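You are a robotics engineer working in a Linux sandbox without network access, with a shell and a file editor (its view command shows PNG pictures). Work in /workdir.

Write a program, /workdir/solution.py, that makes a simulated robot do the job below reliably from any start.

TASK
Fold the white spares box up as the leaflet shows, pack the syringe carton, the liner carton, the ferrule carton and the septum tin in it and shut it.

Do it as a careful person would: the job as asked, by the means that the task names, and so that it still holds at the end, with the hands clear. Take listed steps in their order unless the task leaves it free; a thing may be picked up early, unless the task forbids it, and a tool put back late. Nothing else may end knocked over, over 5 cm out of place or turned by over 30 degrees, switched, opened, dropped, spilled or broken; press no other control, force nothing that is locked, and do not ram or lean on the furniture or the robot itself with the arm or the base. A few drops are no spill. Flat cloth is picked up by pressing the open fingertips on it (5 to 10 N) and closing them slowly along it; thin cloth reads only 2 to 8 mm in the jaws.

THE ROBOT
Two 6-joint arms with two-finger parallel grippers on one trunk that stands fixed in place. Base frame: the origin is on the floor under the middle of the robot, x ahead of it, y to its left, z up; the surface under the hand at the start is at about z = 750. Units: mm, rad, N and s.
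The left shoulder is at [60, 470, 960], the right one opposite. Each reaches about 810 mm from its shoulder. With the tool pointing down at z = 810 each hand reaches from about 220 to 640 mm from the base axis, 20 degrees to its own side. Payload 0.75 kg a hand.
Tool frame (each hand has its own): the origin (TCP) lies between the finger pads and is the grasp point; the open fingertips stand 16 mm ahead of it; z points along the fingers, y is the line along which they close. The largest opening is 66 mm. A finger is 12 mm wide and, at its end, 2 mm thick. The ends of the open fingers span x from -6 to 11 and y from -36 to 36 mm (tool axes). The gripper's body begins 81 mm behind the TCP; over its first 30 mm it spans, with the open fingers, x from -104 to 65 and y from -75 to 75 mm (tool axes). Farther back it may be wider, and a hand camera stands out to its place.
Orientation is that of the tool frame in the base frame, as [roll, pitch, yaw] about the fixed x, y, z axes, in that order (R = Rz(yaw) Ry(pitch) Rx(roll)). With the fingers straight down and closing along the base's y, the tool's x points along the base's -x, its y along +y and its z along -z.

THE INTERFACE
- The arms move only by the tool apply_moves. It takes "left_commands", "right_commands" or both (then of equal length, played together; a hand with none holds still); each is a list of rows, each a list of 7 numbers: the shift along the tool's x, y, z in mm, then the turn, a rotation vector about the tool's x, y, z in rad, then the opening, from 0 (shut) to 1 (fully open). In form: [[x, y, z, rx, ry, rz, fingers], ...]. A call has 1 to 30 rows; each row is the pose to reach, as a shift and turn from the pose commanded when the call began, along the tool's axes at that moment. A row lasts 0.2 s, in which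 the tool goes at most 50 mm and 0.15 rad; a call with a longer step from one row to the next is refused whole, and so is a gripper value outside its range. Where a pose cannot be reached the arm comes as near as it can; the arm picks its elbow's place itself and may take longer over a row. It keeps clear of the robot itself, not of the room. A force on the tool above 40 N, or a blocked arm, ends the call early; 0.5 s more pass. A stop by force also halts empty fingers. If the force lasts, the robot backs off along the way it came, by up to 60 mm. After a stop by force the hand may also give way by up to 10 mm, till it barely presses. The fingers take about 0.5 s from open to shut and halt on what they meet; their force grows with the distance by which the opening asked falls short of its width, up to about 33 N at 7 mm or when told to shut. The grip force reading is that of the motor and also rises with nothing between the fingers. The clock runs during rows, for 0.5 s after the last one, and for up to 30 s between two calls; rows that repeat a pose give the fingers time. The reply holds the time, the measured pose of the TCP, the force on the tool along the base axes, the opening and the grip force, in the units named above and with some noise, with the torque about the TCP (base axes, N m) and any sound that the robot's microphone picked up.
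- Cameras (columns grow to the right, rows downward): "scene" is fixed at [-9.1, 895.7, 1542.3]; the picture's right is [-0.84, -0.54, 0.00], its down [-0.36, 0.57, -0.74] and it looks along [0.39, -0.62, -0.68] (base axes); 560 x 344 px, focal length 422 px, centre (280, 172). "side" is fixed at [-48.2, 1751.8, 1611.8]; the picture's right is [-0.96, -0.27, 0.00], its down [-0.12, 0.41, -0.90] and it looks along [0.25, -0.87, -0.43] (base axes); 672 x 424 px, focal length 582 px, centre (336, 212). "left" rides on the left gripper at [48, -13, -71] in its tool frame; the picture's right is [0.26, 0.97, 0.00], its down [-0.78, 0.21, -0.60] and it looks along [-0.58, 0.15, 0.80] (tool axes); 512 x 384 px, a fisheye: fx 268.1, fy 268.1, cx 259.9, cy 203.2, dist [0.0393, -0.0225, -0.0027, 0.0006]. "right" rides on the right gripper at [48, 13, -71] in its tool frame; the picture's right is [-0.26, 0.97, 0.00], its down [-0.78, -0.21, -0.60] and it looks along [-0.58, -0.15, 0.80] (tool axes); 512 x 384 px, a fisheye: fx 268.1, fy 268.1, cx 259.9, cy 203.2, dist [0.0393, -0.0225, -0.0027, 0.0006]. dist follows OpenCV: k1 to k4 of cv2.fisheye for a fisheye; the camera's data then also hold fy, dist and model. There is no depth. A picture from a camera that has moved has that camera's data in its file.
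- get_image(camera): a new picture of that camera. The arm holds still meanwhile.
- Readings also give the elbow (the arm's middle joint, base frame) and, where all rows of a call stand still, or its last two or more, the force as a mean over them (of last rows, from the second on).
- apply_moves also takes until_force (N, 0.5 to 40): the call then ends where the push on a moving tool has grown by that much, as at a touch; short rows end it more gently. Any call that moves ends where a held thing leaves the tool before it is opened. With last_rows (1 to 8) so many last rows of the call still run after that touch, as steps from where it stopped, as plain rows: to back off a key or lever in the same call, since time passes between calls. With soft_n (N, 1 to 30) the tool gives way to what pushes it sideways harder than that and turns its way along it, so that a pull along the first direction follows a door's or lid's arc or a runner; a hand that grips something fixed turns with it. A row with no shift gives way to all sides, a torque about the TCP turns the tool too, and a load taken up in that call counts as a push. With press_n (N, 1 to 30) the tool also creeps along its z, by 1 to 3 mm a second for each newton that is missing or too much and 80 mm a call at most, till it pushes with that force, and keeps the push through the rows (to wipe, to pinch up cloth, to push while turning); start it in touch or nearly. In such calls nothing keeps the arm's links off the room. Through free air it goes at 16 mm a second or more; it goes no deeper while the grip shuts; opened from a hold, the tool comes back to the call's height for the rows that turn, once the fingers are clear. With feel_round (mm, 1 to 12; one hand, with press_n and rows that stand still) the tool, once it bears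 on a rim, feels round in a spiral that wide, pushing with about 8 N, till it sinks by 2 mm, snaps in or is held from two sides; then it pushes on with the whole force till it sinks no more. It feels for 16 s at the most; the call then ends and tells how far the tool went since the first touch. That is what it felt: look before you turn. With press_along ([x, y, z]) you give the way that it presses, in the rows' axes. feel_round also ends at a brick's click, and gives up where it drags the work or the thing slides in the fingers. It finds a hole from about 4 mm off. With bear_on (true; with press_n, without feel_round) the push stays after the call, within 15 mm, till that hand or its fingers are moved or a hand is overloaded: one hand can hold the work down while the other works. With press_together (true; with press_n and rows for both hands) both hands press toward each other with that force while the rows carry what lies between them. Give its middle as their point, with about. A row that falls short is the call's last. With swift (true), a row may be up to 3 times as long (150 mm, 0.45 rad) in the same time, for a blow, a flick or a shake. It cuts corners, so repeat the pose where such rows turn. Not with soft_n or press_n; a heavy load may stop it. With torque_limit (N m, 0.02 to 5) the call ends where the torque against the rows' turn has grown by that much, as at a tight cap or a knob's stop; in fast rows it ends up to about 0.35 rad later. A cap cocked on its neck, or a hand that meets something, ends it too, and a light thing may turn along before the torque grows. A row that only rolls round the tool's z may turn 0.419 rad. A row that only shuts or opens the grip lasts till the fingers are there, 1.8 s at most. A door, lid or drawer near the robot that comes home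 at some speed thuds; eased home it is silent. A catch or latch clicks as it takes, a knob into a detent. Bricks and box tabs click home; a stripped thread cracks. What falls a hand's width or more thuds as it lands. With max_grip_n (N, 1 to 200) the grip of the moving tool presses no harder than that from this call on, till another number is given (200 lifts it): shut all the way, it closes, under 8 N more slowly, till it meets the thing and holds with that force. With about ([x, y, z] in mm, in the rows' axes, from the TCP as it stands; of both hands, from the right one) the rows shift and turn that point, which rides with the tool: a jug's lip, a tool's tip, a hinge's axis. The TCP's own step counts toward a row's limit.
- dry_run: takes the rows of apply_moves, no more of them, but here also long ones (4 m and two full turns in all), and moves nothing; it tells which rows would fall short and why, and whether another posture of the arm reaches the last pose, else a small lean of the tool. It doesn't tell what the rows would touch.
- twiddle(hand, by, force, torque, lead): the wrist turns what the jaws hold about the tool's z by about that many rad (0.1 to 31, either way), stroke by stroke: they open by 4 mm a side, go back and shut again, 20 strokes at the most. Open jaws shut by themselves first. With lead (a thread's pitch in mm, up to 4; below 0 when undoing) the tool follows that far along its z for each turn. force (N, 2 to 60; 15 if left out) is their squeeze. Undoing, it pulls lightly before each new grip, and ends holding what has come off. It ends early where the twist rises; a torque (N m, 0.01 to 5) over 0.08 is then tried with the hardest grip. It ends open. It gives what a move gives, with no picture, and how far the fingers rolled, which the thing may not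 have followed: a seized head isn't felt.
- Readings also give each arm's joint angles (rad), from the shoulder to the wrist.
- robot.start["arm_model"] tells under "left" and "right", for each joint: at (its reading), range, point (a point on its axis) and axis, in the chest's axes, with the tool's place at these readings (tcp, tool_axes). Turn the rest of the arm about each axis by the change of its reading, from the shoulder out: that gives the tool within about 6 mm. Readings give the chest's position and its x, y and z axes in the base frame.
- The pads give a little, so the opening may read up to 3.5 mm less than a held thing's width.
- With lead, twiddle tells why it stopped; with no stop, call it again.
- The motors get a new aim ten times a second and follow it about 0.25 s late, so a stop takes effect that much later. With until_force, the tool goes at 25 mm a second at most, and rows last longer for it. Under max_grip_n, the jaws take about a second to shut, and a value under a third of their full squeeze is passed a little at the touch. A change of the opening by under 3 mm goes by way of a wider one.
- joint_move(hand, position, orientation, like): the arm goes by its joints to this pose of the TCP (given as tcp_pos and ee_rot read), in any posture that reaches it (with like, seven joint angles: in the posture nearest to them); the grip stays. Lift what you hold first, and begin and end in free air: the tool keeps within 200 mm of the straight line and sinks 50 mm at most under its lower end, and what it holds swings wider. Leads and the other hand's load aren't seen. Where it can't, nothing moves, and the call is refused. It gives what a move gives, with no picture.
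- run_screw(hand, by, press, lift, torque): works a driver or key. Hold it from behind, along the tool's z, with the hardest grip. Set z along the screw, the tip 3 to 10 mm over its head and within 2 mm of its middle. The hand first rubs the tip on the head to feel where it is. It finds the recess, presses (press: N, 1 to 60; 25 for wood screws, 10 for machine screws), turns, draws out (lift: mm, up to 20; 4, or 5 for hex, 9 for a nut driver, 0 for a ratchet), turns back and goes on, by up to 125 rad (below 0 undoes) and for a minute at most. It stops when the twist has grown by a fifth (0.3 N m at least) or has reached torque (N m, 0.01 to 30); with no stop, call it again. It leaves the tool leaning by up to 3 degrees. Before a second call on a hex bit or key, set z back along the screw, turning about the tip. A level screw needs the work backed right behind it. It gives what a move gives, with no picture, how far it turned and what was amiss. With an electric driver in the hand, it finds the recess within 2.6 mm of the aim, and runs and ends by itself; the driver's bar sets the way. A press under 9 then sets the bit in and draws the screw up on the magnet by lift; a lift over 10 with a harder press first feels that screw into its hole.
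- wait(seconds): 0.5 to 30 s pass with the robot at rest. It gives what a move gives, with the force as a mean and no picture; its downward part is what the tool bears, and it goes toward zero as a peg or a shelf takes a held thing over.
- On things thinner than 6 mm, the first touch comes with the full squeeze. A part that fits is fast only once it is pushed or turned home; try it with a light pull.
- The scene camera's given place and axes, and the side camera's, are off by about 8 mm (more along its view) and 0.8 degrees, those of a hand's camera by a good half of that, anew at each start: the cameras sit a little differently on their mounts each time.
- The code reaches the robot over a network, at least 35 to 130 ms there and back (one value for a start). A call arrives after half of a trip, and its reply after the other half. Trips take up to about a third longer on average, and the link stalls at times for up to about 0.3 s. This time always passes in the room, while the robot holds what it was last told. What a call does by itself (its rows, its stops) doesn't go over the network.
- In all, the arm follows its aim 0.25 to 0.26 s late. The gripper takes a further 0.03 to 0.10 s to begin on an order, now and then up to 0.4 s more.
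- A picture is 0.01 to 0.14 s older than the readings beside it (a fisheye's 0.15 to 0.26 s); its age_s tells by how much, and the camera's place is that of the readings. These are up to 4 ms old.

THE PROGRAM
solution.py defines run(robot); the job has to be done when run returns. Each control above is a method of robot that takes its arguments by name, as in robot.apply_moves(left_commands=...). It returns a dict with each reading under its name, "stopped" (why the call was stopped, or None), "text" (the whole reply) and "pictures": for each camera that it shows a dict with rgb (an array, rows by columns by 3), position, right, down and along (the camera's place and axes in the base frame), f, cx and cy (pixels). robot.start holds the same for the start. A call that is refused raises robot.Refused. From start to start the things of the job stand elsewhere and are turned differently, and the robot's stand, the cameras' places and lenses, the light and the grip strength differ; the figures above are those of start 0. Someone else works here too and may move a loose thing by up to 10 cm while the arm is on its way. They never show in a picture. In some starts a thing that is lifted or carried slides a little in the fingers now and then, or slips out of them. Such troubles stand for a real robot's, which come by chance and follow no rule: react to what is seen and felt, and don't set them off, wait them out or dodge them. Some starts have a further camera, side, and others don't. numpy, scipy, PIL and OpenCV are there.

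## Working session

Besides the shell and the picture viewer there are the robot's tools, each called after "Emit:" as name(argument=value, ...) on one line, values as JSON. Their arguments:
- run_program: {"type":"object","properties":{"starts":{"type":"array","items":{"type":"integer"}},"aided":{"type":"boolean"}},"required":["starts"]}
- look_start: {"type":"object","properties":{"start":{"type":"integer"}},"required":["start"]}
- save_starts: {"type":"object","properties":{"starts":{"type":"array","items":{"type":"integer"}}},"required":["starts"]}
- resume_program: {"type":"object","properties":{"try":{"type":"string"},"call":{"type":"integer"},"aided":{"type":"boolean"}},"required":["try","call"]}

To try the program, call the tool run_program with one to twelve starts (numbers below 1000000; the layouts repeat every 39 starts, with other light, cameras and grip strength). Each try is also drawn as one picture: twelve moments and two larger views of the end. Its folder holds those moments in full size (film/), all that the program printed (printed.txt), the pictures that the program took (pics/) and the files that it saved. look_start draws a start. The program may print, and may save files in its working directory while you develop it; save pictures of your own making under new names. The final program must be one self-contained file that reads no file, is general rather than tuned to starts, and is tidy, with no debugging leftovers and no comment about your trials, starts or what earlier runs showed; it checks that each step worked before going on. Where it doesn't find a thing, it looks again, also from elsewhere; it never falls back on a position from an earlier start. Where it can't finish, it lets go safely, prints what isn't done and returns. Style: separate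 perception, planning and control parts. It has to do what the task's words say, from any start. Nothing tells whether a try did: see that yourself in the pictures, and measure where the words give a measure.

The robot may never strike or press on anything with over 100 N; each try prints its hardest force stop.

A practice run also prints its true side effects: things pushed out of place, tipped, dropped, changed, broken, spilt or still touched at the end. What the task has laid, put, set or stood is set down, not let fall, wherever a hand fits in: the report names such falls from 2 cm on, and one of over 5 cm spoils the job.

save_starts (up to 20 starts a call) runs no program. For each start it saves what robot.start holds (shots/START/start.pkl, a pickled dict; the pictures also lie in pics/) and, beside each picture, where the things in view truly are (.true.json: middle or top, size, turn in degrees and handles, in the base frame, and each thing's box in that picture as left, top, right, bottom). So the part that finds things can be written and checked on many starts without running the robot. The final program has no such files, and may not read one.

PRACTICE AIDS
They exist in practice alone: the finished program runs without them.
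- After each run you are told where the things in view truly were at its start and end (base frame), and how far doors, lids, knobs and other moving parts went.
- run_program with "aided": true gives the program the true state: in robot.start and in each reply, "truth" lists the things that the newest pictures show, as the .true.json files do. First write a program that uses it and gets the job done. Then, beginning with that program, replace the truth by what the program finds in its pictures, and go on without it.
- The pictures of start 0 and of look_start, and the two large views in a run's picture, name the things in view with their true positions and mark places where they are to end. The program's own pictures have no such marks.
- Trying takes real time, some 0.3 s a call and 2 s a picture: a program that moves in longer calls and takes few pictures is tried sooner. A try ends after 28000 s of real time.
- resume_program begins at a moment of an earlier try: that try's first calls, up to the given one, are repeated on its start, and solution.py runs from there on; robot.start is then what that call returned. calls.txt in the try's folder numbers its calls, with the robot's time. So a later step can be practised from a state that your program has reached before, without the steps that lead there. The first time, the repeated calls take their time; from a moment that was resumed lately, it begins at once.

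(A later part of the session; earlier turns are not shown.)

```bash
cd /workdir && grep -n "STATE\|BENCH\|Trying\|Trouble\|TROUBLE" runs/094_start331/more.txt | cut -c1-220; tail -n 45 runs/094_start331/more.txt | cut -c1-200; cat f19.py; cat lay.py; cat off.py
```

```text
1:STATE cameras call 0 0s cpu 1 real 0
14:STATE blank call 12 27s cpu 6 real 44
16:STATE edge call 14 30s cpu 6 real 49
20:STATE tray call 19 43s cpu 7 real 65
21:BENCH edge 224 tray [464.  12.] 72.0 ([470.0, 14.0, 756.0], 163.0)
63:Trying again to fold a side up: no hold on side_r
87:Trying again to fold a side up: left hand out of reach, approached as far as the arm can: row 9 (row 9: the arm can't take that pose from this posture; short by 4.0 mm and 0.07 rad)
113:Trying again to fold a side up: left hand out of reach, approached as far as the arm can: row 9 (row 9: the arm can't take that pose from this posture; short by 4.0 mm and 0.035 rad)
231:STATE ears call 225 458s cpu 50 real 602
241:Trying again to lock the front wall: the right arm has no room at the front wall
253:Trying again to lock the front wall: the right arm has no room at the front wall
266:Trying again to lock the front wall: the right arm has no room at the front wall
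279:Trying again to lock the front wall: the right arm has no room at the front wall
292:Trying again to lock the front wall: the right arm has no room at the front wall
305:Trying again to lock the front wall: the right arm has no room at the front wall
318:Trying again to lock the front wall: the right arm has no room at the front wall
331:Trying again to lock the front wall: the right arm has no room at the front wall
344:Trouble in front: could not lock the front wall
353:Trying again to lock the front wall: the right arm has no room at the front wall
364:Trying again to lock the front wall: the right arm has no room at the front wall
377:Trying again to lock the front wall: the right arm has no room at the front wall
390:Trying again to lock the front wall: the right arm has no room at the front wall
403:Trying again to lock the front wall: the right arm has no room at the front wall
416:Trying again to lock the front wall: the right arm has no room at the front wall
429:Trying again to lock the front wall: the right arm has no room at the front wall
442:Trying again to lock the front wall: the right arm has no room at the front wall
455:Trouble in front: could not lock the front wall
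464:TROUBLE gave up front
399 689s let_go<until L(21,111.5,230.4 w65.9 g0 F-7) R(-54,-213.4,124.2 w66.2 g0 F-6) | 385,400,1,y-9 
400 690s let_go<until L(21,111.4,230.8 w65.9 g0 F-7) R(-54,-213.1,124.8 w66.2 g0 F-6) | 385,400,1,y-9 
401 692s let_go<until L(22,111.3,231.4 w65.9 g0 F-5) R(-60,-250.1,161.9 w66.2 g0 F-4) | 385,400,1,y-9 
402 693s jump<let_go L(22,111.4,230.5 w65.9 g0 F3) | 385,400,1,y-9 
403 694s jump<let_go R(-61,-251.8,155.1 w66.2 g0 F2) | 385,400,1,y-9 
404 696s go<look L(11,108.4,170.8 w65.9 g0 F5) R(-61,-252.1,154.4 w66.2 g0 F1) | 385,400,1,y-9 
405 SEE look<see l ok 28 0.88 1.0s at 384,398,y-10 d(-1,-2,y-1) f1/0?
406 699s go<look L(11,108.8,170.0 w65.9 g0 F4) R(-55,-218.5,111.8 w66.2 g0 F1) | 385,400,1,y-9 
407 SEE look<see r ok 23 0.82 1.0s at 384,398,y-10 d(-1,-2,y-1) f-1/0
Trying again to lock the front wall: the right arm has no room at the front wall
408 701s let_go<until L(11,109.1,171.3 w65.9 g0 F-7) | 385,400,1,y-9 
409 702s let_go<until L(12,109.2,171.7 w65.9 g0 F-7) | 385,400,1,y-9 
410 703s let_go<until L(23,110.5,230.2 w65.9 g0 F-6) | 385,400,1,y-9 
411 705s let_go<until L(23,110.3,230.6 w65.9 g0 F-6) R(-56,-215.9,120.5 w66.2 g0 F-5) | 385,400,1,y-9 
412 706s let_go<until L(24,110.5,231.1 w65.9 g0 F-5) R(-57,-215.6,121.6 w66.2 g0 F-4) | 385,400,1,y-9 
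413 707s let_go<until L(24,110.3,231.6 w65.9 g0 F-4) R(-61,-249.8,162.0 w66.2 g0 F-3) | 385,400,1,y-9 
414 708s jump<let_go L(24,110.3,230.6 w65.9 g0 F3) R(-61,-250.5,162.2 w66.2 g0 F-3) | 385,400,1,y-9 
415 709s jump<let_go L(24,110.1,230.3 w65.9 g0 F4) R(-61,-251.7,157.0 w66.2 g0 F4) | 385,400,1,y-9 
416 711s go<look L(10,110.3,170.9 w65.9 g0 F5) R(-61,-252.1,155.3 w66.2 g0 F3) | 385,400,1,y-9 
417 SEE look<see l ok 28 0.89 1.2s at 384,398,y-10 d(-1,-2,y-1) f0/0?
418 714s go<look L(9,110.2,170.1 w65.9 g0 F4) R(-55,-220.5,109.6 w66.2 g0 F3) | 385,400,1,y-9 
419 SEE look<see r ok 21 0.78 1.0s at 384,399,y-10 d(-1,-1,y-1) f-1/0 lb80/84!!
Trying again to lock the front wall: the right arm has no room at the front wall
420 716s let_go<until L(10,111.5,170.8 w65.9 g0 F-8) R(-56,-220.5,109.9 w66.2 g0 F1) | 385,400,1,y-9 
421 717s let_go<until L(11,111.6,171.2 w65.9 g0 F-6) R(-56,-220.4,109.9 w66.2 g0 F2) | 385,400,1,y-9 
422 719s let_go<until L(21,110.9,228.7 w65.9 g0 F-8) | 385,400,1,y-9 
423 720s let_go<until R(-54,-216.0,120.4 w66.2 g0 F-6) | 385,400,1,y-9 
424 721s let_go<until L(21,111.0,229.6 w65.9 g0 F-7) R(-55,-215.5,121.1 w66.2 g0 F-6) | 385,400,1,y-9 
425 723s let_go<until L(22,110.9,230.0 w65.9 g0 F-7) R(-59,-251.9,160.5 w66.2 g0 F-4) | 385,400,1,y-9 
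426 724s jump<let_go L(22,110.9,229.2 w65.9 g0 F4) | 385,400,1,y-9 
427 724s jump<let_go R(-60,-253.3,155.7 w66.2 g0 F4) | 385,400,1,y-9 
428 726s go<look L(10,109.7,170.1 w65.9 g0 F3) R(-60,-253.6,153.4 w66.2 g0 F2) | 385,400,1,y-9 
429 SEE look<see l ok 26 0.86 1.1s at 384,398,y-10 d(-1,-2,y-1) f0/0? lb80/84!!
430 730s go<look R(-56,-218.7,110.3 w66.2 g0 F2) | 385,400,1,y-9 
431 SEE look<see r ok 21 0.80 0.9s at 384,398,y-10 d(-1,-2,y-1) f-1/0
Trouble in front: could not lock the front wall
432 732s let_go<carry_out L(11,111.0,171.0 w65.9 g0 F-7) R(-56,-218.5,110.6 w66.2 g0 F2) | 385,400,1,y-9 
433 732s let_go<carry_out R(-56,-218.4,110.9 w66.2 g0 F2) | 385,400,1,y-9 
434 734s let_go<carry_out L(20,111.4,229.0 w65.9 g0 F-7) R(-57,-218.2,111.0 w66.2 g0 F2) | 385,400,1,y-9 
435 735s let_go<carry_out L(20,111.4,229.5 w65.9 g0 F-7) R(-56,-216.5,122.6 w66.2 g0 F-7) | 385,400,1,y-9 
436 736s let_go<carry_out L(21,111.2,229.7 w65.9 g0 F-6) R(-55,-216.4,123.0 w66.2 g0 F-6) | 385,400,1,y-9 
437 738s let_go<carry_out R(-60,-249.9,163.7 w66.2 g0 F-4) | 385,400,1,y-9 
438 739s jump<let_go L(21,111.4,229.4 w65.9 g0 F4) | 385,400,1,y-9 
439 740s jump<let_go R(-60,-251.3,158.2 w66.2 g0 F2) | 385,400,1,y-9 
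TROUBLE gave up front
import sys,pickle,numpy as np
sys.path.insert(0,'/workdir'); from lay import things
g={'__name__':'s'}; exec(open('solution.py').read(),g); globals().update({k:v for k,v in g.items() if k[0]!='_'})
d=pickle.load(open('runs/094_start331/state_ears.pkl','rb'))
class L: start={**d['start'],'pictures':None}
R=Robot(L); b=Workplace(); R.tracker.belief.x,R.tracker.belief.P=d['x'],d['P']; b.edge,b.tray=d['edge'],Patch(*d['tray']); F=FrontWall(R,b)
print(b.edge,b.tray.middle,b.tray.yaw)
for front,gap,states in ((192,32,F.RISING[:4]),(192,12,F.RISING[:4]),(122,8,F.RISING[3:]+F.BENDING),(104,8,F.RISING[3:]+F.BENDING)):
  print('front',front,gap)
  for yaw in (-10,-20,-30,-40):
    row=''
    for x in (340,355,370,385,400):
        p=b.clear_of_tray(x,235,yaw,93,front,gap); R.tracker.place_box(*p,1,1)
        st=[F.on_wall(np.array(s)) for s in states]+([F.finger(xz(120,5),66)] if front>150 else [])
        row+=f"  ({x},{p[1]:.0f}) {min(b.ease(R.right,[s]) for s in st):5.2f}"
    print(yaw,row)
import json,glob,numpy as np
def things(s):
    d={}
    for f in glob.glob(f'/workdir/shots/{s}/pics/*.true.json'):
        j=json.load(open(f))
        for t in (j if isinstance(j,list) else j['things']): d[t['name']]=t
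    return d
if __name__=='__main__':
  for s in range(39):
    d=things(s)
    b=d.get('white spares box');t=d.get('grey picking tray') or {'centre':[0,0],'yaw':0}
    its=[d[k]['centre'][:2] if k in d else None for k in ('syringe carton','liner carton','ferrule carton','septum tin')]
    print(s,[int(v) for v in b['centre'][:2]],int(b['yaw']),'tray',[int(v) for v in t['centre'][:2]],int(t['yaw']),'dL',int(np.hypot(b['centre'][0]-60,b['centre'][1]-470)),'dR',int(np.hypot(b['centre'][0]-60,b['centre'][1]+470)),'itemsL',max([int(np.hypot(p[0]-60,p[1]-470)) for p in its if p]),'R',max([int(np.hypot(p[0]-60,p[1]+470)) for p in its if p]))
import sys,pickle,time,json,numpy as np
def load(path):
    g={'__name__':'s'}; exec(open('solution.py').read(),g)
    d=pickle.load(open(path,'rb'))
    class L: start={**d['start'],'pictures':None}
    R=g['Robot'](L); b=g['Workplace'](); R.tracker.belief.x,R.tracker.belief.P=d['x'],d['P']
    b.edge=d['edge']; b.tray=d['tray'] and g['Patch'](*d['tray'])
    return {k:v for k,v in g.items() if k[0]!='_'},R,b
```

View /workdir/runs/094_start331/film.png

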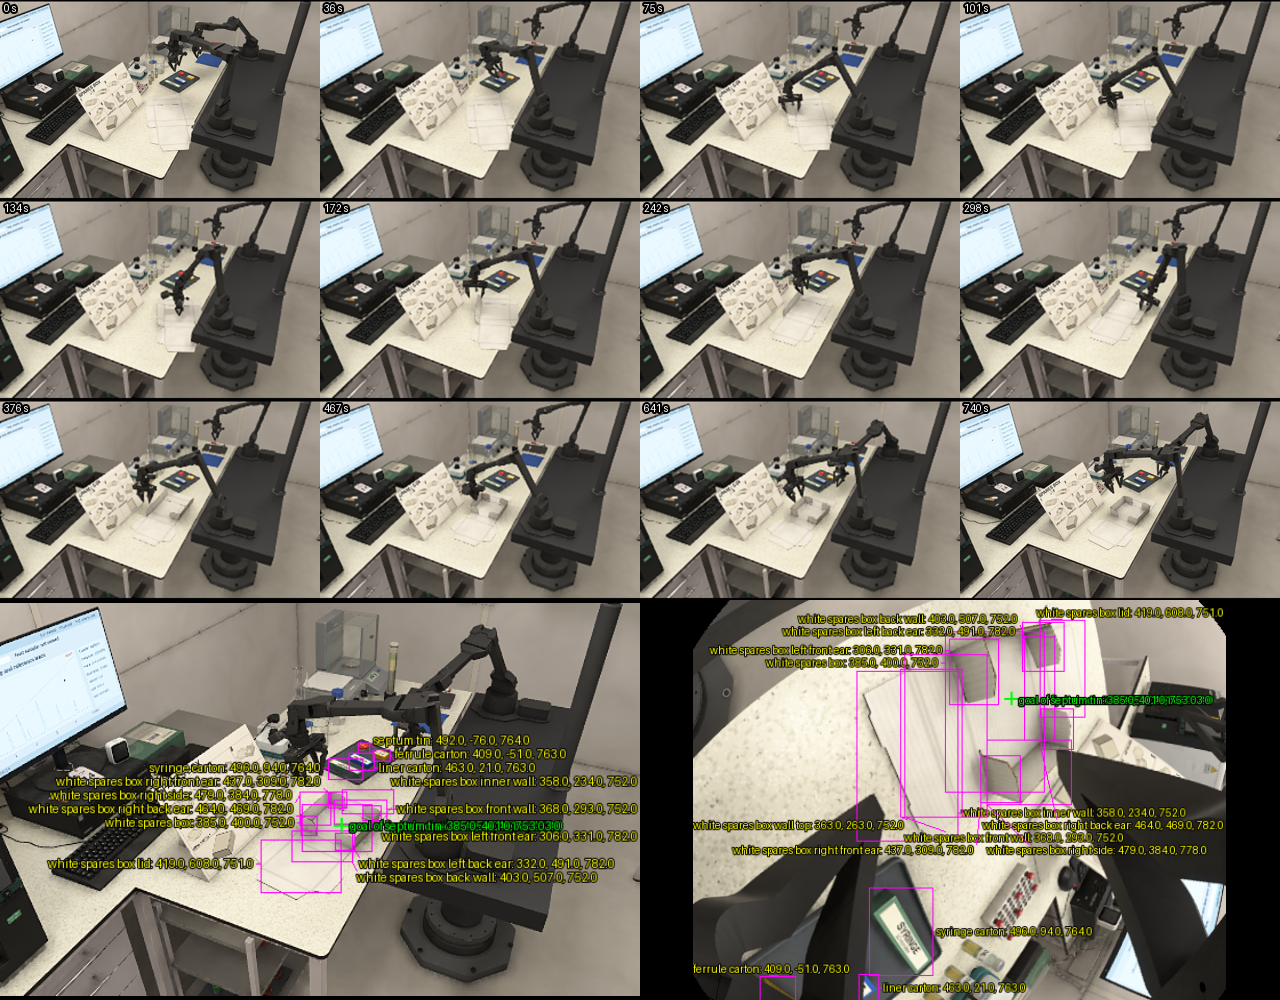

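```bash
cd /workdir && cat new/g_arm.py new/j_lid.py
```

```text
# =====================================================================================
# Control: true poses become rows, with the joints' lag and the wanted push allowed for
# =====================================================================================

class Arm:
    """One arm. Friction keeps each joint short of its command, by an amount that is learnt on the way."""

    GIVE = vec(0, 1 / 520e3, 1 / 450e3, 0, 0, 0)    # rad per N mm

    def __init__(self, start, side, chain, eye):
        self.side, self.chain, self.eye = side, chain, eye
        self.read(start)
        self.command = chain.forward(self.q)
        self.aim = Step(self.pose, FULL_OPENING)
        self.q_aim, self.way, self.learnt = self.q.copy(), np.zeros(6), np.zeros((2, 6))
        self.load = None        # the outline of what it carries, in the tool's frame

    def read(self, reply):
        T = pose(Rotation.from_euler("xyz", reply[self.side + "_ee_rot"]).as_matrix(), reply[self.side + "_tcp_pos"])
        rough = np.array(reply[self.side + "_joint angles"])[Chain.USED]
        fine = self.chain.inverse(T, rough)
        self.q = fine if fine is not None and np.abs(fine - rough).max() < 0.02 else rough
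        self.width = reply[self.side + "_grip_width"]
        self.squeeze = reply[self.side + "_gripper_force"]
        self.force, self.torque = (np.array(reply[self.side + key]) for key in ("_wrist_force", "_wrist_torque"))

    @property
    def pose(self):
        return self.eye.tool(self.q)

    def halted(self):
        """After a stop the commanded pose is the measured one."""
        self.command, self.q_aim, self.aim = self.chain.forward(self.q), self.q, Step(self.pose, self.aim.opening)

    def _shares(self):
        return np.array([1 + self.way, 1 - self.way]) / 2

    def lag(self, q):
        """By how much (rad) each joint stays off its command, for the way in which it last moved."""
        weight = self.eye.loads(q)[0]
        usual = np.array([[-2.5, 4, -6, -3, 0, -3], [2.2, 6.5 * weight, 8, 3, 6, 3]]) / 1000
        return ((usual + self.learnt) * self._shares()).sum(0)

    def bend(self, q, step):
        """By how much (rad) the joints must be aimed beyond a step for the tool to push down there."""
        return -step.push * self.chain.jacobian(q, apply(step.T, TIP * Z))[2] * self.GIVE

    def learn(self, gain):
        self.learnt += gain * self._shares() * np.clip(self.q - self.q_aim, -0.015, 0.015)

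    def posture(self, T):
        """The joints for a pose, with the wrist bent the usual way if its limits allow; None out of reach."""
        q = self.eye.joints(T, np.zeros(6))
        if q is None:
            return None
        flipped = self.eye.joints(T, q * (1, 1, 1, 1, -1, 1) - np.pi * np.sign(q) * (0, 0, 0, 1, 0, 1))
        return max((wrap(p, 2 * np.pi) for p in (q, flipped)), key=lambda p: min(self.chain.margin(p), 0.5) + 0.2 * (p[4] > 0))

    def joints_for(self, step, near):
        q = self.eye.joints(step.T, near)
        if q is None:
            raise Trouble(f"the {self.side} arm cannot reach {step.T[:3, 3].round()}")
        return q

    def sample(self, steps, speed, turn):
        """Steps for single rows, at speed mm and turn degrees a second at the most, and with no joint racing."""
        rows, last, q = [], self.aim, self.q_aim
        for step in steps:
            q, before = self.joints_for(step, q), q
            opening = last.opening if step.opening is None else step.opening
            move = to_six(inv(last.T) @ step.T)
            shift = np.linalg.norm(step.T[:3, 3] - last.T[:3, 3]) + 0.4 * abs(step.push - last.push)
            seconds = max(shift / speed, np.degrees(np.linalg.norm(move[3:])) / turn, np.abs(q - before).max() / 2)
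            n = max(1, int(np.ceil(seconds / 0.2 - 1e-6)))
            rows += [Step(blend(last.T, step.T, t), opening if opening == 0 else last.opening + t * (opening - last.opening),
                          last.push + t * (step.push - last.push)) for t in np.arange(1, n + 1) / n]
            last = rows[-1]
        return rows

    def commands(self, steps):
        """The poses to command and the openings, one for each step."""
        planned, q = [], self.q_aim
        for step in steps:
            q = self.joints_for(step, q)
            if self.chain.margin(q) < 0.01:
                raise Trouble(f"a joint of the {self.side} arm is at its limit")
            planned.append(q)
        out = []
        for step, q in zip(steps, planned):
            self.way = np.clip(self.way + (q - self.q_aim) / 0.0015, -1, 1)
            if step.push > 2:
                self.way[1] = 1
            out.append((self.chain.forward(q - self.lag(q) + self.bend(q, step)), step.opening))
            self.q_aim, self.aim = q, step
        return out


class Robot:
    """Both arms and their cameras."""

    def __init__(self, robot):
        self.robot = robot
        chains = {side: Chain(robot.start, side) for side in ("left", "right")}
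        self.tracker = Tracker(chains)
        self.arms = {side: Arm(robot.start, side, chains[side], self.tracker.eyes[side]) for side in chains}
        self.left, self.right = self.arms["left"], self.arms["right"]
        self.reply, self.clicks = robot.start, 0

    def _took(self, reply):
        self.reply = reply
        self.clicks += sum(line.count("click") for line in reply["text"].split("\n") if line.startswith("heard"))
        for arm in self.arms.values():
            arm.read(reply)

    def _order(self, control, **arguments):
        try:
            self._took(getattr(self.robot, control)(**arguments))
        except self.robot.Refused as refusal:
            raise Trouble(str(refusal)) from refusal

    def _play(self, plans, carrying):
        """Sends each arm's commanded poses, in calls of at most 30 rows. Card that leaves the jaws ends a call,
        and the rest is then sent anew; that is trouble only while something is carried."""
        length = max(len(p) for p in plans.values())
        rows = self._rows({arm: p + p[-1:] * (length - len(p)) for arm, p in plans.items()})
        while True:
            total = len(next(iter(rows.values())))
            n = -(-total // -(-total // 30))
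            call = {arm.side + "_commands": [[*map(float, to_six(inv(arm.command) @ T)), float(np.clip(w / FULL_OPENING, 0, 1))]
                                             for T, w in r[:n]] for arm, r in rows.items()}
            self._order("apply_moves", **call)
            stopped = self.reply["stopped"]
            if stopped and (carrying or "left the tool" not in stopped or any(arm.load is not None for arm in plans)):
                for arm in self.arms.values():
                    arm.halted()
                raise Trouble(stopped)
            if stopped:
                n = max(0, int(re.search(r"row (\d+)", stopped + " row 1").group(1)) - 2)
                for arm in self.arms.values():
                    rows.setdefault(arm, [(arm.command, arm.aim.opening)] * total)
                    arm.command = arm.chain.forward(arm.q)
                rows = self._rows({arm: r[n:] for arm, r in rows.items()})
                continue
            for arm, r in rows.items():
                arm.command = r[n - 1][0]
            for line in self.reply["text"].split("\n"):
                if "out of reach" in line:
                    raise Trouble(line)
            if n == total:
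                break
            rows = {arm: r[n:] for arm, r in rows.items()}
        for arm in plans:
            arm.q_aim = arm.chain.inverse(arm.chain.forward(arm.q_aim), arm.q)

    @staticmethod
    def _rows(plans):
        """Splits commanded poses into steps that are short enough for a row."""
        rows = {arm: [] for arm in plans}
        for k in range(len(next(iter(plans.values())))):
            before = {arm: p[k - 1][0] if k else arm.command for arm, p in plans.items()}
            moves = [to_six(inv(before[arm]) @ p[k][0]) for arm, p in plans.items()]
            n = int(max(max(np.linalg.norm(m[:3]) / 46, np.linalg.norm(m[3:]) / 0.14) for m in moves)) + 1
            for arm, p in plans.items():
                rows[arm] += [(blend(before[arm], p[k][0], t), p[k][1]) for t in np.arange(1, n + 1) / n]
        return rows

    def move(self, arm, steps, speed=150, turn=35, rest=0, late=False, carrying=False):
        self.move_both({arm: steps}, speed, turn, rest, late, carrying)

    def move_both(self, paths, speed=150, turn=35, rest=0, late=False, carrying=False):
        """With late, the fingers get their orders a row later, and so keep in step with the slower arm."""
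        plans = {}
        for arm, steps in paths.items():
            rows = arm.sample(steps, speed, turn)
            if late:
                rows = [Step(now.T, before.opening, now.push) for before, now in zip([arm.aim] + rows, rows)] + rows[-1:]
            plans[arm] = arm.commands(rows + rows[-1:] * rest)
        self._play(plans, carrying)

    def travel(self, arm, steps, speed=200, turn=38):
        """A move that ends in free air, where the joints' lag shows."""
        self.move(arm, steps, speed, turn, rest=1)
        arm.learn(0.5)

    def go(self, arm, step):
        """Goes to a step through free air, over the box."""
        panels = NAMES if arm.load is None else ("floor", "front", "top", "side_l", "side_r")
        self.travel(arm, way_through_air(arm, step, box_points(self.tracker.poses(), panels)), speed=220, turn=40)

    def press(self, arm, step, force, push):
        """Pushes down on something, harder until the force is felt. step gives the step for a push."""
        self.move(arm, [step(push)], speed=25, rest=1)
        for _ in range(4):
            if arm.force[2] > force - 2:
                break
            push += min(force - arm.force[2], 8)
            self.move(arm, [step(push)], speed=25, rest=1)
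        return push

    def insist(self, arm, step, most, speed=30):
        """Goes to a step against something that yields, by aiming up to so many mm beyond it."""
        beyond = np.zeros(3)
        for _ in range(4):
            self.move(arm, [Step(pose(None, beyond) @ step.T, step.opening, step.push)], speed=speed, rest=1)
            short = step.T[:3, 3] - arm.pose[:3, 3]
            if np.linalg.norm(short) < 3 or np.linalg.norm(beyond) > most - 1:
                break
            beyond += short
            beyond *= min(1, most / np.linalg.norm(beyond))

    def open(self, arm, opening, rest=2):
        """Moves the fingers alone."""
        self.move(arm, [Step(arm.aim.T, opening, arm.aim.push)], rest=rest)

    def wait(self, seconds):
        self._order("wait", seconds=seconds)

    def jump(self, arm, T):
        """Goes to a pose by the joints, which also makes the commanded pose known."""
        q = arm.joints_for(Step(T), arm.q)
        command = arm.chain.forward(q)
        self._order("joint_move", hand=arm.side, position=command[:3, 3].tolist(), like=np.insert(q, 2, 0.0).tolist(),
                    orientation=Rotation.from_matrix(command[:3, :3]).as_euler("xyz").tolist())
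        arm.command, arm.q_aim, arm.aim = command, q, Step(T, arm.aim.opening)

    def picture(self, arm):
        return View(self.robot.get_image(camera=arm.side)["pictures"][arm.side])

    def shot(self, arm):
        view = self.picture(arm)
        return Shot(view, self.tracker.camera(view, arm.side, arm.q))


class Lid(Folder):
    """The right hand holds the box by its front wall while the left one raises the back and creases the wings and the flap."""

    def pin_box(self):
        def on_ridge(x, z, push=0.0):
            return Crease(self.floor, "front", -1, along=-55).step(xz(x, z), SLANT, 0.5, push=push)

        if not self.right.aim.push:
            self.bring_to(self.bench.place_for_lid(), 25)
            self.robot.go(self.right, on_ridge(20, 110))
            self.robot.travel(self.right, [on_ridge(-15, 64)], speed=80)
            self.robot.move(self.right, [on_ridge(-15, 53, 15)], speed=25, rest=1)

    def unpin_box(self):
        self.robot.move(self.right, [self.right.aim.raised(12), self.right.aim.raised(30).drawn_back(40)], speed=80)

    def see(self, **folds):
        self.look(self.left, lambda: self.in_box((0, 215, 260), (0, -0.4, -1), Y), **folds)

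    def square_ear(self, name):
        """The back wall only stands upright if the ears are out of its way."""
        def turn():
            self.pin_box()
            self.roll(name, 160, 5, 95)

        self.until(lambda: self.look_at_ear(name) > 88, turn, 3, "turn a back ear in")

    def lift_by_flap(self):
        arm, robot = self.left, self.robot
        upright = ({"back": 45, "lid": 30, "flap": 20}, {"back": 88, "lid": 35, "flap": 0})
        resting = {"back": 44, "lid": 16, "flap": 20}

        def pinch():
            self.pin_box()
            self.pinch("flap")

        self.pin_box()
        if self.angle("back") + self.angle("lid") > 12:
            grip = self.take("flap", lambda grip: [grip.step()] + grip.path(*upright))
            steps = grip.path(*upright)
        else:
            self.until(lambda: self.look_at_flap("flap", 70) > self.RAISED, pinch, 8, "lift the lid's flap")
            self.pin_box()
            crease = self.crease("flap", range(-20, 51, 10))()
            radius = self.fork(crease)
            if arm.width > 3.3:     # too loose a hold to lift by, but a flap that stands steeper gives a better one
                self.bend(crease, radius, 104)
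                return self.unpin_box()
            forked = {**self.tracker.angles(), "back": 0, "lid": 0, "flap": 90 + self.FORK_TILT}
            grip = Grip.taken(self.floor, forked, "flap", arm.aim.T)
            steps = grip.path({"flap": 88}, {"back": 5, "lid": 18, "flap": 67}, *upright)
        robot.move(arm, steps, speed=80, turn=20, rest=1, carrying=True)
        robot.wait(4)
        robot.move(arm, Grip(grip.floor, upright[1], "flap", grip.held).path(resting), speed=80, turn=25, rest=1)
        for name, angle in resting.items():
            self.tracker.expect(name, angle, 5)
        self.release(arm, 30)

    def raise_back(self):
        def raised():
            self.see(back=(40, 25, 12, 0), lid=(12, 0, 40), flap=(20, 45))
            return self.angle("back") > 33

        for name in ("ear_lb", "ear_rb"):
            self.square_ear(name)
        self.until(raised, self.lift_by_flap, 6, "raise the back wall", act_first=True)

    def fold_wing(self, name):
        """A wing that leans outward would catch on the side wall."""
        def folded():
            self.see(**{name: (90, 75, 60, 40, 20, 0), "flap": (-5, 15)})
            return self.angle(name) > 87

        def fold():
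            self.pin_box()
            self.roll(name, 171, 10, 94)

        self.until(folded, fold, 4, "fold a wing in", act_first=True)

    def fold_flap(self):
        """The flap is to stay springy, for it holds the lid shut by pressing on the front wall."""
        def folded():
            self.see(flap=(55, 40, 20, 0))
            return self.angle("flap") > 44

        def fold():
            self.pin_box()
            back = self.angle("back")
            bent, resting = {"back": back - 15, "flap": 100}, {"back": back, "flap": 55}
            grip = self.take("flap", lambda grip: [grip.step()] + grip.path(bent))
            self.robot.move(self.left, grip.path(bent), rest=1)
            self.robot.wait(3)
            self.robot.move(self.left, Grip(grip.floor, {**grip.angles, **bent}, "flap", grip.held).path(resting))
            self.tracker.expect("flap", 55, 5)
            self.release(self.left, 30)

        self.until(folded, fold, 3, "fold the lid's flap", act_first=True)

    def fold_wings_and_flap(self):
        for name in ("wing_l", "wing_r"):
            self.fold_wing(name)
        self.fold_flap()
        self.unpin_box()
        self.park(self.right)


class Closer(Lid):
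    """The left hand pushes the back up and the lid over from behind; the right hand backs the box,
    tucks the flap in behind the front wall and presses the lid down."""

    FOLDS = ("back", "lid", "flap")
    OPEN = [(60, 20, 55), (48, 14, 50), (75, 40, 55), (85, 55, 60)]
    DOWN = [(89, 92, 88), (89, 80, 98), (89, 68, 108), (89, 88, 58)]

    def __init__(self, robot, bench):
        super().__init__(robot, bench)
        self.wing_caught = False

    def plan(self):
        return Closing(self.floor, self.tracker.angles())

    def tip_lid(self, plan):
        left, right, robot, steps = self.left, self.right, self.robot, plan.pushing_up()
        robot.go(right, plan.in_front(-110, 100, 45))
        robot.travel(right, [plan.in_front(-100, 42, 45)], speed=80)
        robot.travel(right, [plan.in_front(-86.5, 42, 45)], speed=40)
        robot.go(left, steps[0])
        robot.move(left, steps[1:-2], speed=65, rest=1)
        robot.move(left, steps[-2:], speed=40, turn=15, rest=1)
        self.wing_caught = np.linalg.norm(left.pose[:3, 3] - left.aim.T[:3, 3]) > 14
        if self.wing_caught:
            robot.move(left, steps[::-1], speed=65, turn=25)
        robot.move(right, [plan.in_front(-128, 55), plan.in_front(-135, 150)], speed=90, rest=1)

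    def tuck_flap(self, plan):
        left, right, robot = self.left, self.right, self.robot
        robot.travel(right, [plan.in_front(-88, 158), plan.on_flap(64, self.angle("flap"), 8)], speed=60)
        robot.move(right, [plan.on_flap(64, 70), plan.in_front(-75, 86), plan.in_front(-62, 82)], speed=25, rest=1)
        for y, z, tilt in ((-61, 72, 33), (-62, 63, 27)):
            robot.move_both({right: [plan.in_front(y, z)], left: [plan.behind(84, 35, tilt)]}, speed=15, turn=10, rest=1)
        if left.pose[2, 3] - left.aim.T[2, 3] > 8:
            robot.move(right, [plan.in_front(-128, 70)], speed=40)
            raise Trouble("the lid does not come down")
        robot.move(right, [plan.in_front(-85, 68), plan.in_front(-100, 100)], speed=40)
        robot.move(left, [plan.behind(84, 35, 20), plan.behind(83, 35, 17)], speed=40, turn=15, rest=1)
        robot.move(right, [plan.in_front(-66, 80)], speed=60)
        robot.move(right, [plan.in_front(-66, 56, push=9)], speed=25, rest=2)
        robot.move(left, [plan.behind(83, 35, 25), plan.behind(100, 40, 35), plan.behind(110, 140, 35)], speed=50, turn=20)
        robot.move(right, [plan.in_front(-66, 68), plan.in_front(-110, 130)], speed=40)

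    def press_down(self):
        """Finishes a lid whose flap is in, but not all the way."""
        self.robot.go(self.left, self.in_box((0, -45, 130), -Z, X))
        self.robot.move(self.left, [self.in_box((0, -55, 56), -Z, X, push=9)], speed=30, rest=2)
        self.robot.move(self.left, [self.in_box((0, -55, 130), -Z, X)], speed=60)

    def close(self):
        if self.angle("back") + self.angle("lid") > 150:
            return self.press_down()
        if self.wing_caught:
            self.fold_wings_and_flap()
        self.look(self.left, lambda: self.in_box((0, -20, 215), -Z, Y))
        plan = self.plan()
        if min(self.bench.ease(self.right, [plan.in_front(-62, 56)]), self.bench.ease(self.left, plan.pushing_up())) < 0.2:
            self.bring_to(self.bench.place_for_closing())
            plan = self.plan()
        self.tip_lid(plan)
        if not self.wing_caught:
            self.tuck_flap(plan)

    def things_show(self):
        """The green carton does not count, for the lid has a green label."""
        self.robot.go(self.left, self.in_box((0, -40, 230), (-0.2, 0, -1), Y))
        shot = self.robot.shot(self.left)
        fits = [find_thing(shot, thing, self.bench) for thing in THINGS[1:]]
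        return any(fit and np.linalg.norm(fit[0].middle - self.floor[:2, 3]) < 140 for fit in fits)

    def is_shut(self):
        """Whether the lid stays down with the hands off it. From a front corner the walls show as well as the lid."""
        self.park(self.right)
        is_open = self.things_show()
        guesses = [dict(zip(self.FOLDS, state)) for state in (self.OPEN if is_open else self.DOWN)]
        for name, angle in guesses[0].items():
            self.tracker.expect(name, angle, 4)
        point, along = ((0, -20, 215), -Z) if is_open else ((-105, -130, 140), (0.1, 0.45, -1))
        self.look(self.left, lambda: self.in_box(point, along, Y), 8.0, guesses)
        return not is_open and self.angle("back") + self.angle("lid") > 174

    def shut(self):
        self.until(self.is_shut, self.close, 4, "shut the lid", act_first=True)
```

```bash
cd /workdir && python3 f19.py; python3 lay.py; cat new/e_bench.py | sed -n 1,100p; cat new/k_pack.py
```

```text
224.08697568531153 [464.  12.] 72.0
front 192 32
-10   (340,407) -2.00  (355,403) -2.00  (370,401) -2.00  (385,399) -2.00  (400,395) -2.00
-20   (340,329) -2.12  (355,369) -2.12  (370,411) -2.12  (385,415) -2.00  (400,409) -2.00
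-30   (340,289) -2.12  (355,315) -2.12  (370,341) -2.12  (385,367) -2.12  (400,393) -2.00
-40   (340,273) -2.96  (355,291) -2.22  (370,309) -2.12  (385,327) -2.12  (400,343) -2.12
front 192 12
-10   (340,363) -1.33  (355,383) -2.00  (370,381) -2.00  (385,379) -2.00  (400,375) -2.00
-20   (340,271) -2.12  (355,311) -2.12  (370,353) -2.12  (385,393) -2.00  (400,389) -2.00
-30   (340,249) -2.12  (355,275) -2.12  (370,301) -2.12  (385,327) -2.12  (400,353) -2.12
-40   (340,241) -2.96  (355,259) -2.22  (370,277) -2.12  (385,295) -2.12  (400,313) -2.12
front 122 8
-10   (340,311) -2.00  (355,309) -2.00  (370,305) -2.00  (385,303) -2.00  (400,301) -2.00
-20   (340,259) -0.04  (355,299) -2.00  (370,321) -2.00  (385,315) -2.00  (400,311) -2.00
-30   (340,241) -0.04  (355,267) -2.00  (370,293) -2.00  (385,319) -2.00  (400,325) -2.00
-40   (340,235) -2.00  (355,253) -2.00  (370,271) -2.00  (385,289) -2.00  (400,307) -2.00
front 104 8
-10   (340,293) -2.00  (355,291) -2.00  (370,287) -2.00  (385,285) -2.00  (400,283) -2.00
-20   (340,259) -0.04  (355,299) -2.00  (370,301) -2.00  (385,297) -2.00  (400,291) -2.00
-30   (340,241) -0.04  (355,267) -2.00  (370,293) -2.00  (385,311) -2.00  (400,307) -2.00
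-40   (340,235) -2.00  (355,253) -2.00  (370,271) -2.00  (385,289) -2.00  (400,307) -2.00
0 [412, 257] 0 tray [392, -135] -123 dL 411 dR 807 itemsL 768 R 503
1 [455, 260] 32 tray [453, -156] -9 dL 447 dR 830 itemsL 825 R 571
2 [460, 215] -14 tray [447, -97] -84 dL 474 dR 793 itemsL 732 R 609
3 [389, 211] -4 tray [343, -122] -85 dL 418 dR 756 itemsL 692 R 513
4 [398, 273] -10 tray [397, -100] -31 dL 391 dR 816 itemsL 739 R 587
5 [435, 283] 15 tray [474, -102] -14 dL 419 dR 841 itemsL 789 R 628
6 [367, 315] 31 tray [385, -44] 50 dL 343 dR 842 itemsL 693 R 583
7 [377, 279] 0 tray [417, -46] 99 dL 370 dR 813 itemsL 700 R 641
8 [434, 267] 9 tray [463, -109] -89 dL 425 dR 826 itemsL 758 R 610
9 [392, 211] -6 tray [419, -231] -104 dL 421 dR 757 itemsL 848 R 495
10 [393, 181] -7 tray [418, -131] -101 dL 440 dR 731 itemsL 760 R 548
11 [451, 300] 6 tray [431, -109] 61 dL 426 dR 863 itemsL 775 R 585
12 [348, 249] 2 tray [0, 0] 0 dL 363 dR 774 itemsL 789 R 464
13 [459, 167] 7 tray [411, -211] -160 dL 501 dR 751 itemsL 853 R 501
14 [374, 104] -10 tray [373, -255] -29 dL 482 dR 654 itemsL 871 R 460
15 [431, 269] -7 tray [451, -132] 142 dL 421 dR 826 itemsL 750 R 600
16 [375, 393] 15 tray [347, 1] -101 dL 324 dR 918 itemsL 612 R 587
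17 [490, 296] 0 tray [494, -103] 154 dL 463 dR 878 itemsL 762 R 654
18 [346, 263] 9 tray [0, 0] 0 dL 353 dR 786 itemsL 770 R 534
19 [396, 392] 29 tray [470, 14] -17 dL 344 dR 925 itemsL 692 R 716
20 [379, 278] 6 tray [392, -124] 169 dL 372 dR 813 itemsL 749 R 565
21 [472, 215] 1 tray [462, -191] -86 dL 484 dR 799 itemsL 818 R 565
22 [342, 217] -17 tray [406, -138] 10 dL 378 dR 742 itemsL 786 R 533
23 [445, 290] -1 tray [461, -139] 175 dL 425 dR 851 itemsL 800 R 604
24 [341, 173] 29 tray [422, -269] 13 dL 408 dR 701 itemsL 908 R 446
25 [348, 224] -13 tray [342, -160] -10 dL 378 dR 751 itemsL 779 R 495
26 [415, 230] -12 tray [388, -114] -175 dL 428 dR 784 itemsL 750 R 566
27 [404, 256] -8 tray [462, -119] -27 dL 405 dR 803 itemsL 790 R 616
28 [381, 252] 12 tray [394, -152] 48 dL 388 dR 790 itemsL 792 R 517
29 [484, 197] 1 tray [494, -218] 67 dL 504 dR 790 itemsL 900 R 583
30 [377, 207] -10 tray [385, -136] -93 dL 411 dR 747 itemsL 737 R 528
31 [442, 306] 0 tray [452, -79] -41 dL 415 dR 864 itemsL 739 R 641
32 [481, 277] 8 tray [0, 0] 0 dL 463 dR 857 itemsL 771 R 653
33 [434, 235] 30 tray [395, -126] 176 dL 441 dR 798 itemsL 759 R 565
34 [374, 211] -5 tray [366, -273] -170 dL 407 dR 749 itemsL 889 R 435
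35 [484, 242] 11 tray [468, -181] 157 dL 481 dR 828 itemsL 822 R 586
36 [470, 337] 15 tray [481, -57] -138 dL 431 dR 905 itemsL 762 R 639
37 [454, 216] 0 tray [521, -125] -93 dL 468 dR 791 itemsL 812 R 646
38 [356, 263] 3 tray [410, -182] 19 dL 361 dR 790 itemsL 823 R 491


# =====================================================================================
# Perception of the bench: its near edge, the tray and the things to pack
# =====================================================================================

TRAY_SIZE, TRAY_FLOOR = (260.0, 190.0), 4.0
TIN_LID = 5.0       # only so much of the tin's height is red


class Patch:
    """An upright block on the bench: middle, turn of its long side, and length, width and height."""

    def __init__(self, middle, yaw, size, base=0.0):
        self.middle, self.yaw, self.size, self.base = vec(*middle[:2]), yaw, vec(*size), base

    @property
    def pose(self):
        return flat_pose(*self.middle, TABLE_Z + self.base, self.yaw)

    def corners(self):
        return apply(self.pose, [(a * self.size[0] / 2, b * self.size[1] / 2, 0) for a in (-1, 1) for b in (-1, 1)])

    def beyond(self, points):
        """How far points lie beyond each of the four sides."""
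        local = apply(inv(self.pose), points)[:, :2]
        return np.c_[local, -local] - np.tile(self.size[:2], 2) / 2

    def gap(self, other):
        """The distance between two outlines; below zero where they overlap."""
        return max(self.beyond(other.corners()).min(0).max(), other.beyond(self.corners()).min(0).max())

    def holds(self, other, margin=0.0):
        return self.beyond(other.corners()).max() <= -margin

    def distance(self, points):
        """About how far points keep from the block; below zero inside it."""
        return np.maximum(self.beyond(points).max(1), points[:, 2] - TABLE_Z - self.base - self.size[2])

    def outline(self, is_round):
        """Points round the foot and round the top."""
        if is_round:
            angles = np.arange(0, 360, 15.0)
            foot = apply(self.pose, np.c_[cos(angles), sin(angles), 0 * angles] * self.size[0] / 2)
        else:
            foot = self.corners()
        return np.vstack([foot, foot + self.size[2] * Z])

    def at(self, middle, yaw, base):
        return Patch(middle, yaw, self.size, base)


class Shot:
    """A hand camera's picture with the camera's true pose."""

    def __init__(self, view, camera):
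        self.view, self.camera = view, camera

    def from_above(self, image, xs, ys, height=0.0):
        """The picture as it lies on a level, one row for each x; zero where that is out of sight."""
        grid = np.dstack([*np.meshgrid(xs, ys, indexing="ij"), np.full((len(xs), len(ys)), TABLE_Z + height)])
        return self.view.sample(image.astype(np.float32), self.view.project(grid, self.camera))

    def brightness(self):
        """Brightness as a share of the bench's."""
        grey = self.view.rgb.astype(np.float32).mean(2)
        return grey / np.percentile(grey, 85)


def find_bench_edge(shot, y):
    """The x of the bench's near edge: the last straight step from dark to bright. None if there is none."""
    xs = np.arange(110, 400, 2.0)
    level = shot.from_above(shot.brightness(), xs, y + np.arange(-220, 220, 4.0))
    step = np.where((level[8:] > 0.5) & (level[:-8] > 0), np.log((level[8:] + 0.02) / (level[:-8] + 0.02)), np.nan)
    seen = np.isfinite(step).sum(1) > 25
    rise = np.array([np.nanpercentile(row, 40) if ok else 0.0 for row, ok in zip(step, seen)])
    strong = np.flatnonzero(rise > 0.12)
    if not len(strong):
        return None
    last = strong[strong > strong[-1] - 10]
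    return float(np.average(xs[last + 4], weights=rise[last]))


def find_tray(shots):
    """The dark tray, as the best fit of its outline to pictures from several places; None if none fits."""
    cell = 4.0
    xs, ys = np.arange(100, 780, cell), np.arange(-480, 400, cell)
    level = np.max([shot.from_above(shot.brightness(), xs, ys, 8.0) for shot in shots], 0)
    dark = (np.where(level < 0.45, 1.0, -1.0) * (level > 0)).astype(np.float32)
    u, v = np.meshgrid(*[np.arange(-46, 47) * cell] * 2, indexing="ij")
    best = (-np.inf,)
    for yaw in np.arange(0, 180, 2.0):
        out = np.maximum(np.abs(u * cos(yaw) + v * sin(yaw)) - TRAY_SIZE[0] / 2,
                         np.abs(v * cos(yaw) - u * sin(yaw)) - TRAY_SIZE[1] / 2)
        rim = (-np.sign(out) * (np.abs(out) < 16)).astype(np.float32)
        score = cv2.filter2D(dark, -1, rim / np.abs(rim).sum(), borderType=cv2.BORDER_CONSTANT)
        i, j = np.unravel_index(score.argmax(), score.shape)
        best = max(best, (float(score[i, j]), xs[i], ys[j], yaw))
    return Patch(best[1:3], best[3], (*TRAY_SIZE, 12.0)) if best[0] > 0.45 else None



# =====================================================================================
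# Control: packing
# =====================================================================================

class Packer(Worker):
    """The left hand lays the things into the box; the right hand brings it those that lie out of its reach."""

    WHOLE = 3.5     # a thing that is seen whole fits its outline within so many mm

    def __init__(self, robot, bench):
        super().__init__(robot, bench)
        self.places = {}

    def plan(self, thing):
        return Packing(self.bench, self.tracker.poses(), [patch for other, patch in self.places.items() if other is not thing])

    def is_in_box(self, thing):
        return thing in self.places and self.plan(thing).inside.holds(self.places[thing], -4)

    def survey(self, thing):
        """Looks for a thing, at first on the tray and then all over the bench, and notes where the others lie."""
        spots = [self.bench.tray.middle + shift for shift in ((0, 0), (-40, 70), (40, -70), (70, 40), (-50, -110))]
        spots += [self.floor[:2, 3], (430, 60), (330, 120), (470, 250), (330, 380), (430, -200), (330, -330)]
        self.places.pop(thing, None)
        misfits = dict.fromkeys(self.places, self.WHOLE)
        for count, (x, y) in enumerate(spots):
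            arm = self.left if y > 0 else self.right
            stands = [Step(tool_pose((max(x - 30, 290), y, z), -Z, Y), FULL_OPENING) for z in (1000, 960, 930)]
            self.park(self.left if arm is self.right else self.right)
            self.robot.go(arm, next((stand for stand in stands if self.bench.ease(arm, [stand]) > 0.1), stands[-1]))
            shot = self.robot.shot(arm)
            for other in THINGS:
                fit = find_thing(shot, other, self.bench)
                if fit and fit[1] < misfits.get(other, np.inf):
                    self.places[other], misfits[other] = fit
            if misfits.get(thing, np.inf) < self.WHOLE + count and (len(self.places) == len(THINGS) or count > 1):
                return
        if thing not in self.places:
            raise Trouble(f"the {thing.name} was not found")

    def locate(self, arm, thing, hold, turn):
        """Looks at a thing from above the hold on it, from several places if need be, till all of it is seen."""
        fits = []
        for height, aside in ((70, 20), (100, 45), (60, 0), (130, 20)):
            before = self.places[thing]
            above = hold.step(before, turn, FULL_OPENING).raised(height)
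            stand = Step(above.T @ pose(None, aside * X), FULL_OPENING)
            self.robot.go(arm, stand if self.bench.ease(arm, [stand]) > 0 else above)
            fit = find_thing(self.robot.shot(arm), thing, self.bench)
            if fit:
                fit[0].yaw = before.yaw + (0 if thing.is_round else wrap(fit[0].yaw - before.yaw, 180))
                fits.append(fit)
                self.places[thing] = min(fits, key=lambda fit: fit[1])[0]
                if fit[1] < self.WHOLE:
                    return
        if not fits:
            del self.places[thing]
            raise Trouble(f"the {thing.name} is no longer where it was")

    def pick(self, arm, thing, hold, turn):
        """Takes a thing up; False if it was found to lie otherwise than planned for."""
        robot, planned = self.robot, self.places[thing]
        self.locate(arm, thing, hold, turn)
        now = self.places[thing]
        has_moved = np.linalg.norm(now.middle - planned.middle) > 20 or abs(now.yaw - planned.yaw) > 12
        if has_moved or np.any(now.size != planned.size):
            return False
        around = hold.around(now, turn, 7)
        robot.travel(arm, [around.raised(mm) for mm in (45, 28)], speed=120)
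        robot.move(arm, [around], speed=50, rest=1)
        robot.open(arm, 0)
        if abs(arm.width + 1.5 - hold.width) > 4:
            raise Trouble(f"no hold on the {thing.name}")
        arm.load = apply(inv(around.T), now.outline(False))
        robot.move(arm, [Step(around.T, 0).raised(34)], speed=90)
        return True

    def set_down(self, arm, hold, turn, place):
        down = hold.step(place, turn, 0)
        self.robot.travel(arm, [down.raised(mm) for mm in (arm.aim.T[2, 3] - down.T[2, 3], 24)], speed=70)
        self.robot.move(arm, [Step(down.T, 0, 3)], speed=30, rest=1)
        arm.load = None
        self.robot.open(arm, hold.width + 5)
        self.robot.move(arm, [Step(arm.aim.T, hold.width + 5).raised(mm) for mm in (24, 75)], speed=90)

    def transfer(self, arm, thing, goal):
        """Takes a thing to the place that goal gives. Should that go wrong with the thing in hand, it is put back."""
        origin = self.places[thing]
        merit, hold, taking, setting = self.plan(thing).transfer(arm, thing, origin, goal())
        if merit < -0.5:
            raise Trouble(f"the {arm.side} arm cannot get at the {thing.name}")
        self.park(self.right if arm is self.left else self.left)
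        if not self.pick(arm, thing, hold, taking):
            return False
        try:
            if arm is self.left:
                self.look(arm, lambda: hold.step(goal(), setting, 0).raised(68))
            else:
                self.robot.go(arm, hold.step(goal(), setting, 0).raised(40))
            self.set_down(arm, hold, setting, goal())
        except Trouble:
            self.put_back(arm, thing, hold, taking)
            raise
        self.places[thing] = goal()
        return True

    def put_back(self, arm, thing, hold, turn):
        try:
            if arm.load is not None and arm.width > hold.width - 8:
                self.robot.go(arm, hold.step(self.places[thing], turn, 0).raised(40))
                self.set_down(arm, hold, turn, self.places[thing])
            else:
                self.places.pop(thing)
        finally:
            arm.load = None

    def lay_in(self, thing):
        def slot():
            return self.plan(thing).slot(thing, self.places[thing].size)

        for _ in range(5):
            if thing not in self.places:
                self.survey(thing)
            if self.is_in_box(thing):
                return
            plan, origin = self.plan(thing), self.places[thing]
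            direct = plan.transfer(self.left, thing, origin, slot())[0]
            is_handy = direct > 0.25 or origin.middle[1] > 130
            merit, spot = (direct, None) if is_handy else plan.handover((self.right, self.left), thing, origin)
            if merit > max(direct, -0.4):
                self.transfer(self.right, thing, lambda: spot)
            elif self.transfer(self.left, thing, slot):
                return

    def see_inside(self):
        """Looks into the box, a second time from elsewhere if a thing that was laid there does not show."""
        unseen = {thing for thing in THINGS if self.is_in_box(thing)}
        for point, along in (((0, 0, 150), (-0.3, 0, -1)), ((-30, 30, 190), (-0.1, -0.1, -1))):
            self.look(self.left, lambda: self.in_box(point, along, Y))
            shot = self.robot.shot(self.left)
            for thing in THINGS:
                fit = find_thing(shot, thing, self.bench)
                if fit and self.plan(thing).inside.distance(fit[0].corners()).min() < 0:
                    self.places[thing] = fit[0]
                    unseen.discard(thing)
            if not unseen:
                return
        for thing in unseen:
            del self.places[thing]

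    def pack(self):
        def packed(thing):
            self.see_inside()
            return self.is_in_box(thing)

        def distance(thing):
            return np.linalg.norm(self.places[thing].middle - self.left.chain.shoulder[:2]) if thing in self.places else np.inf

        self.until(lambda: self.places, lambda: self.survey(THINGS[0]), 2, "find the things to pack")
        for thing in sorted(THINGS, key=distance):
            with suppress(Trouble):     # it may be easier once the others are out of the way
                self.until(lambda: packed(thing), lambda: self.lay_in(thing), 3, f"pack the {thing.name}", act_first=True)
        for thing in THINGS:
            if not self.is_in_box(thing):
                self.until(lambda: packed(thing), lambda: self.lay_in(thing), 4, f"pack the {thing.name}")
```

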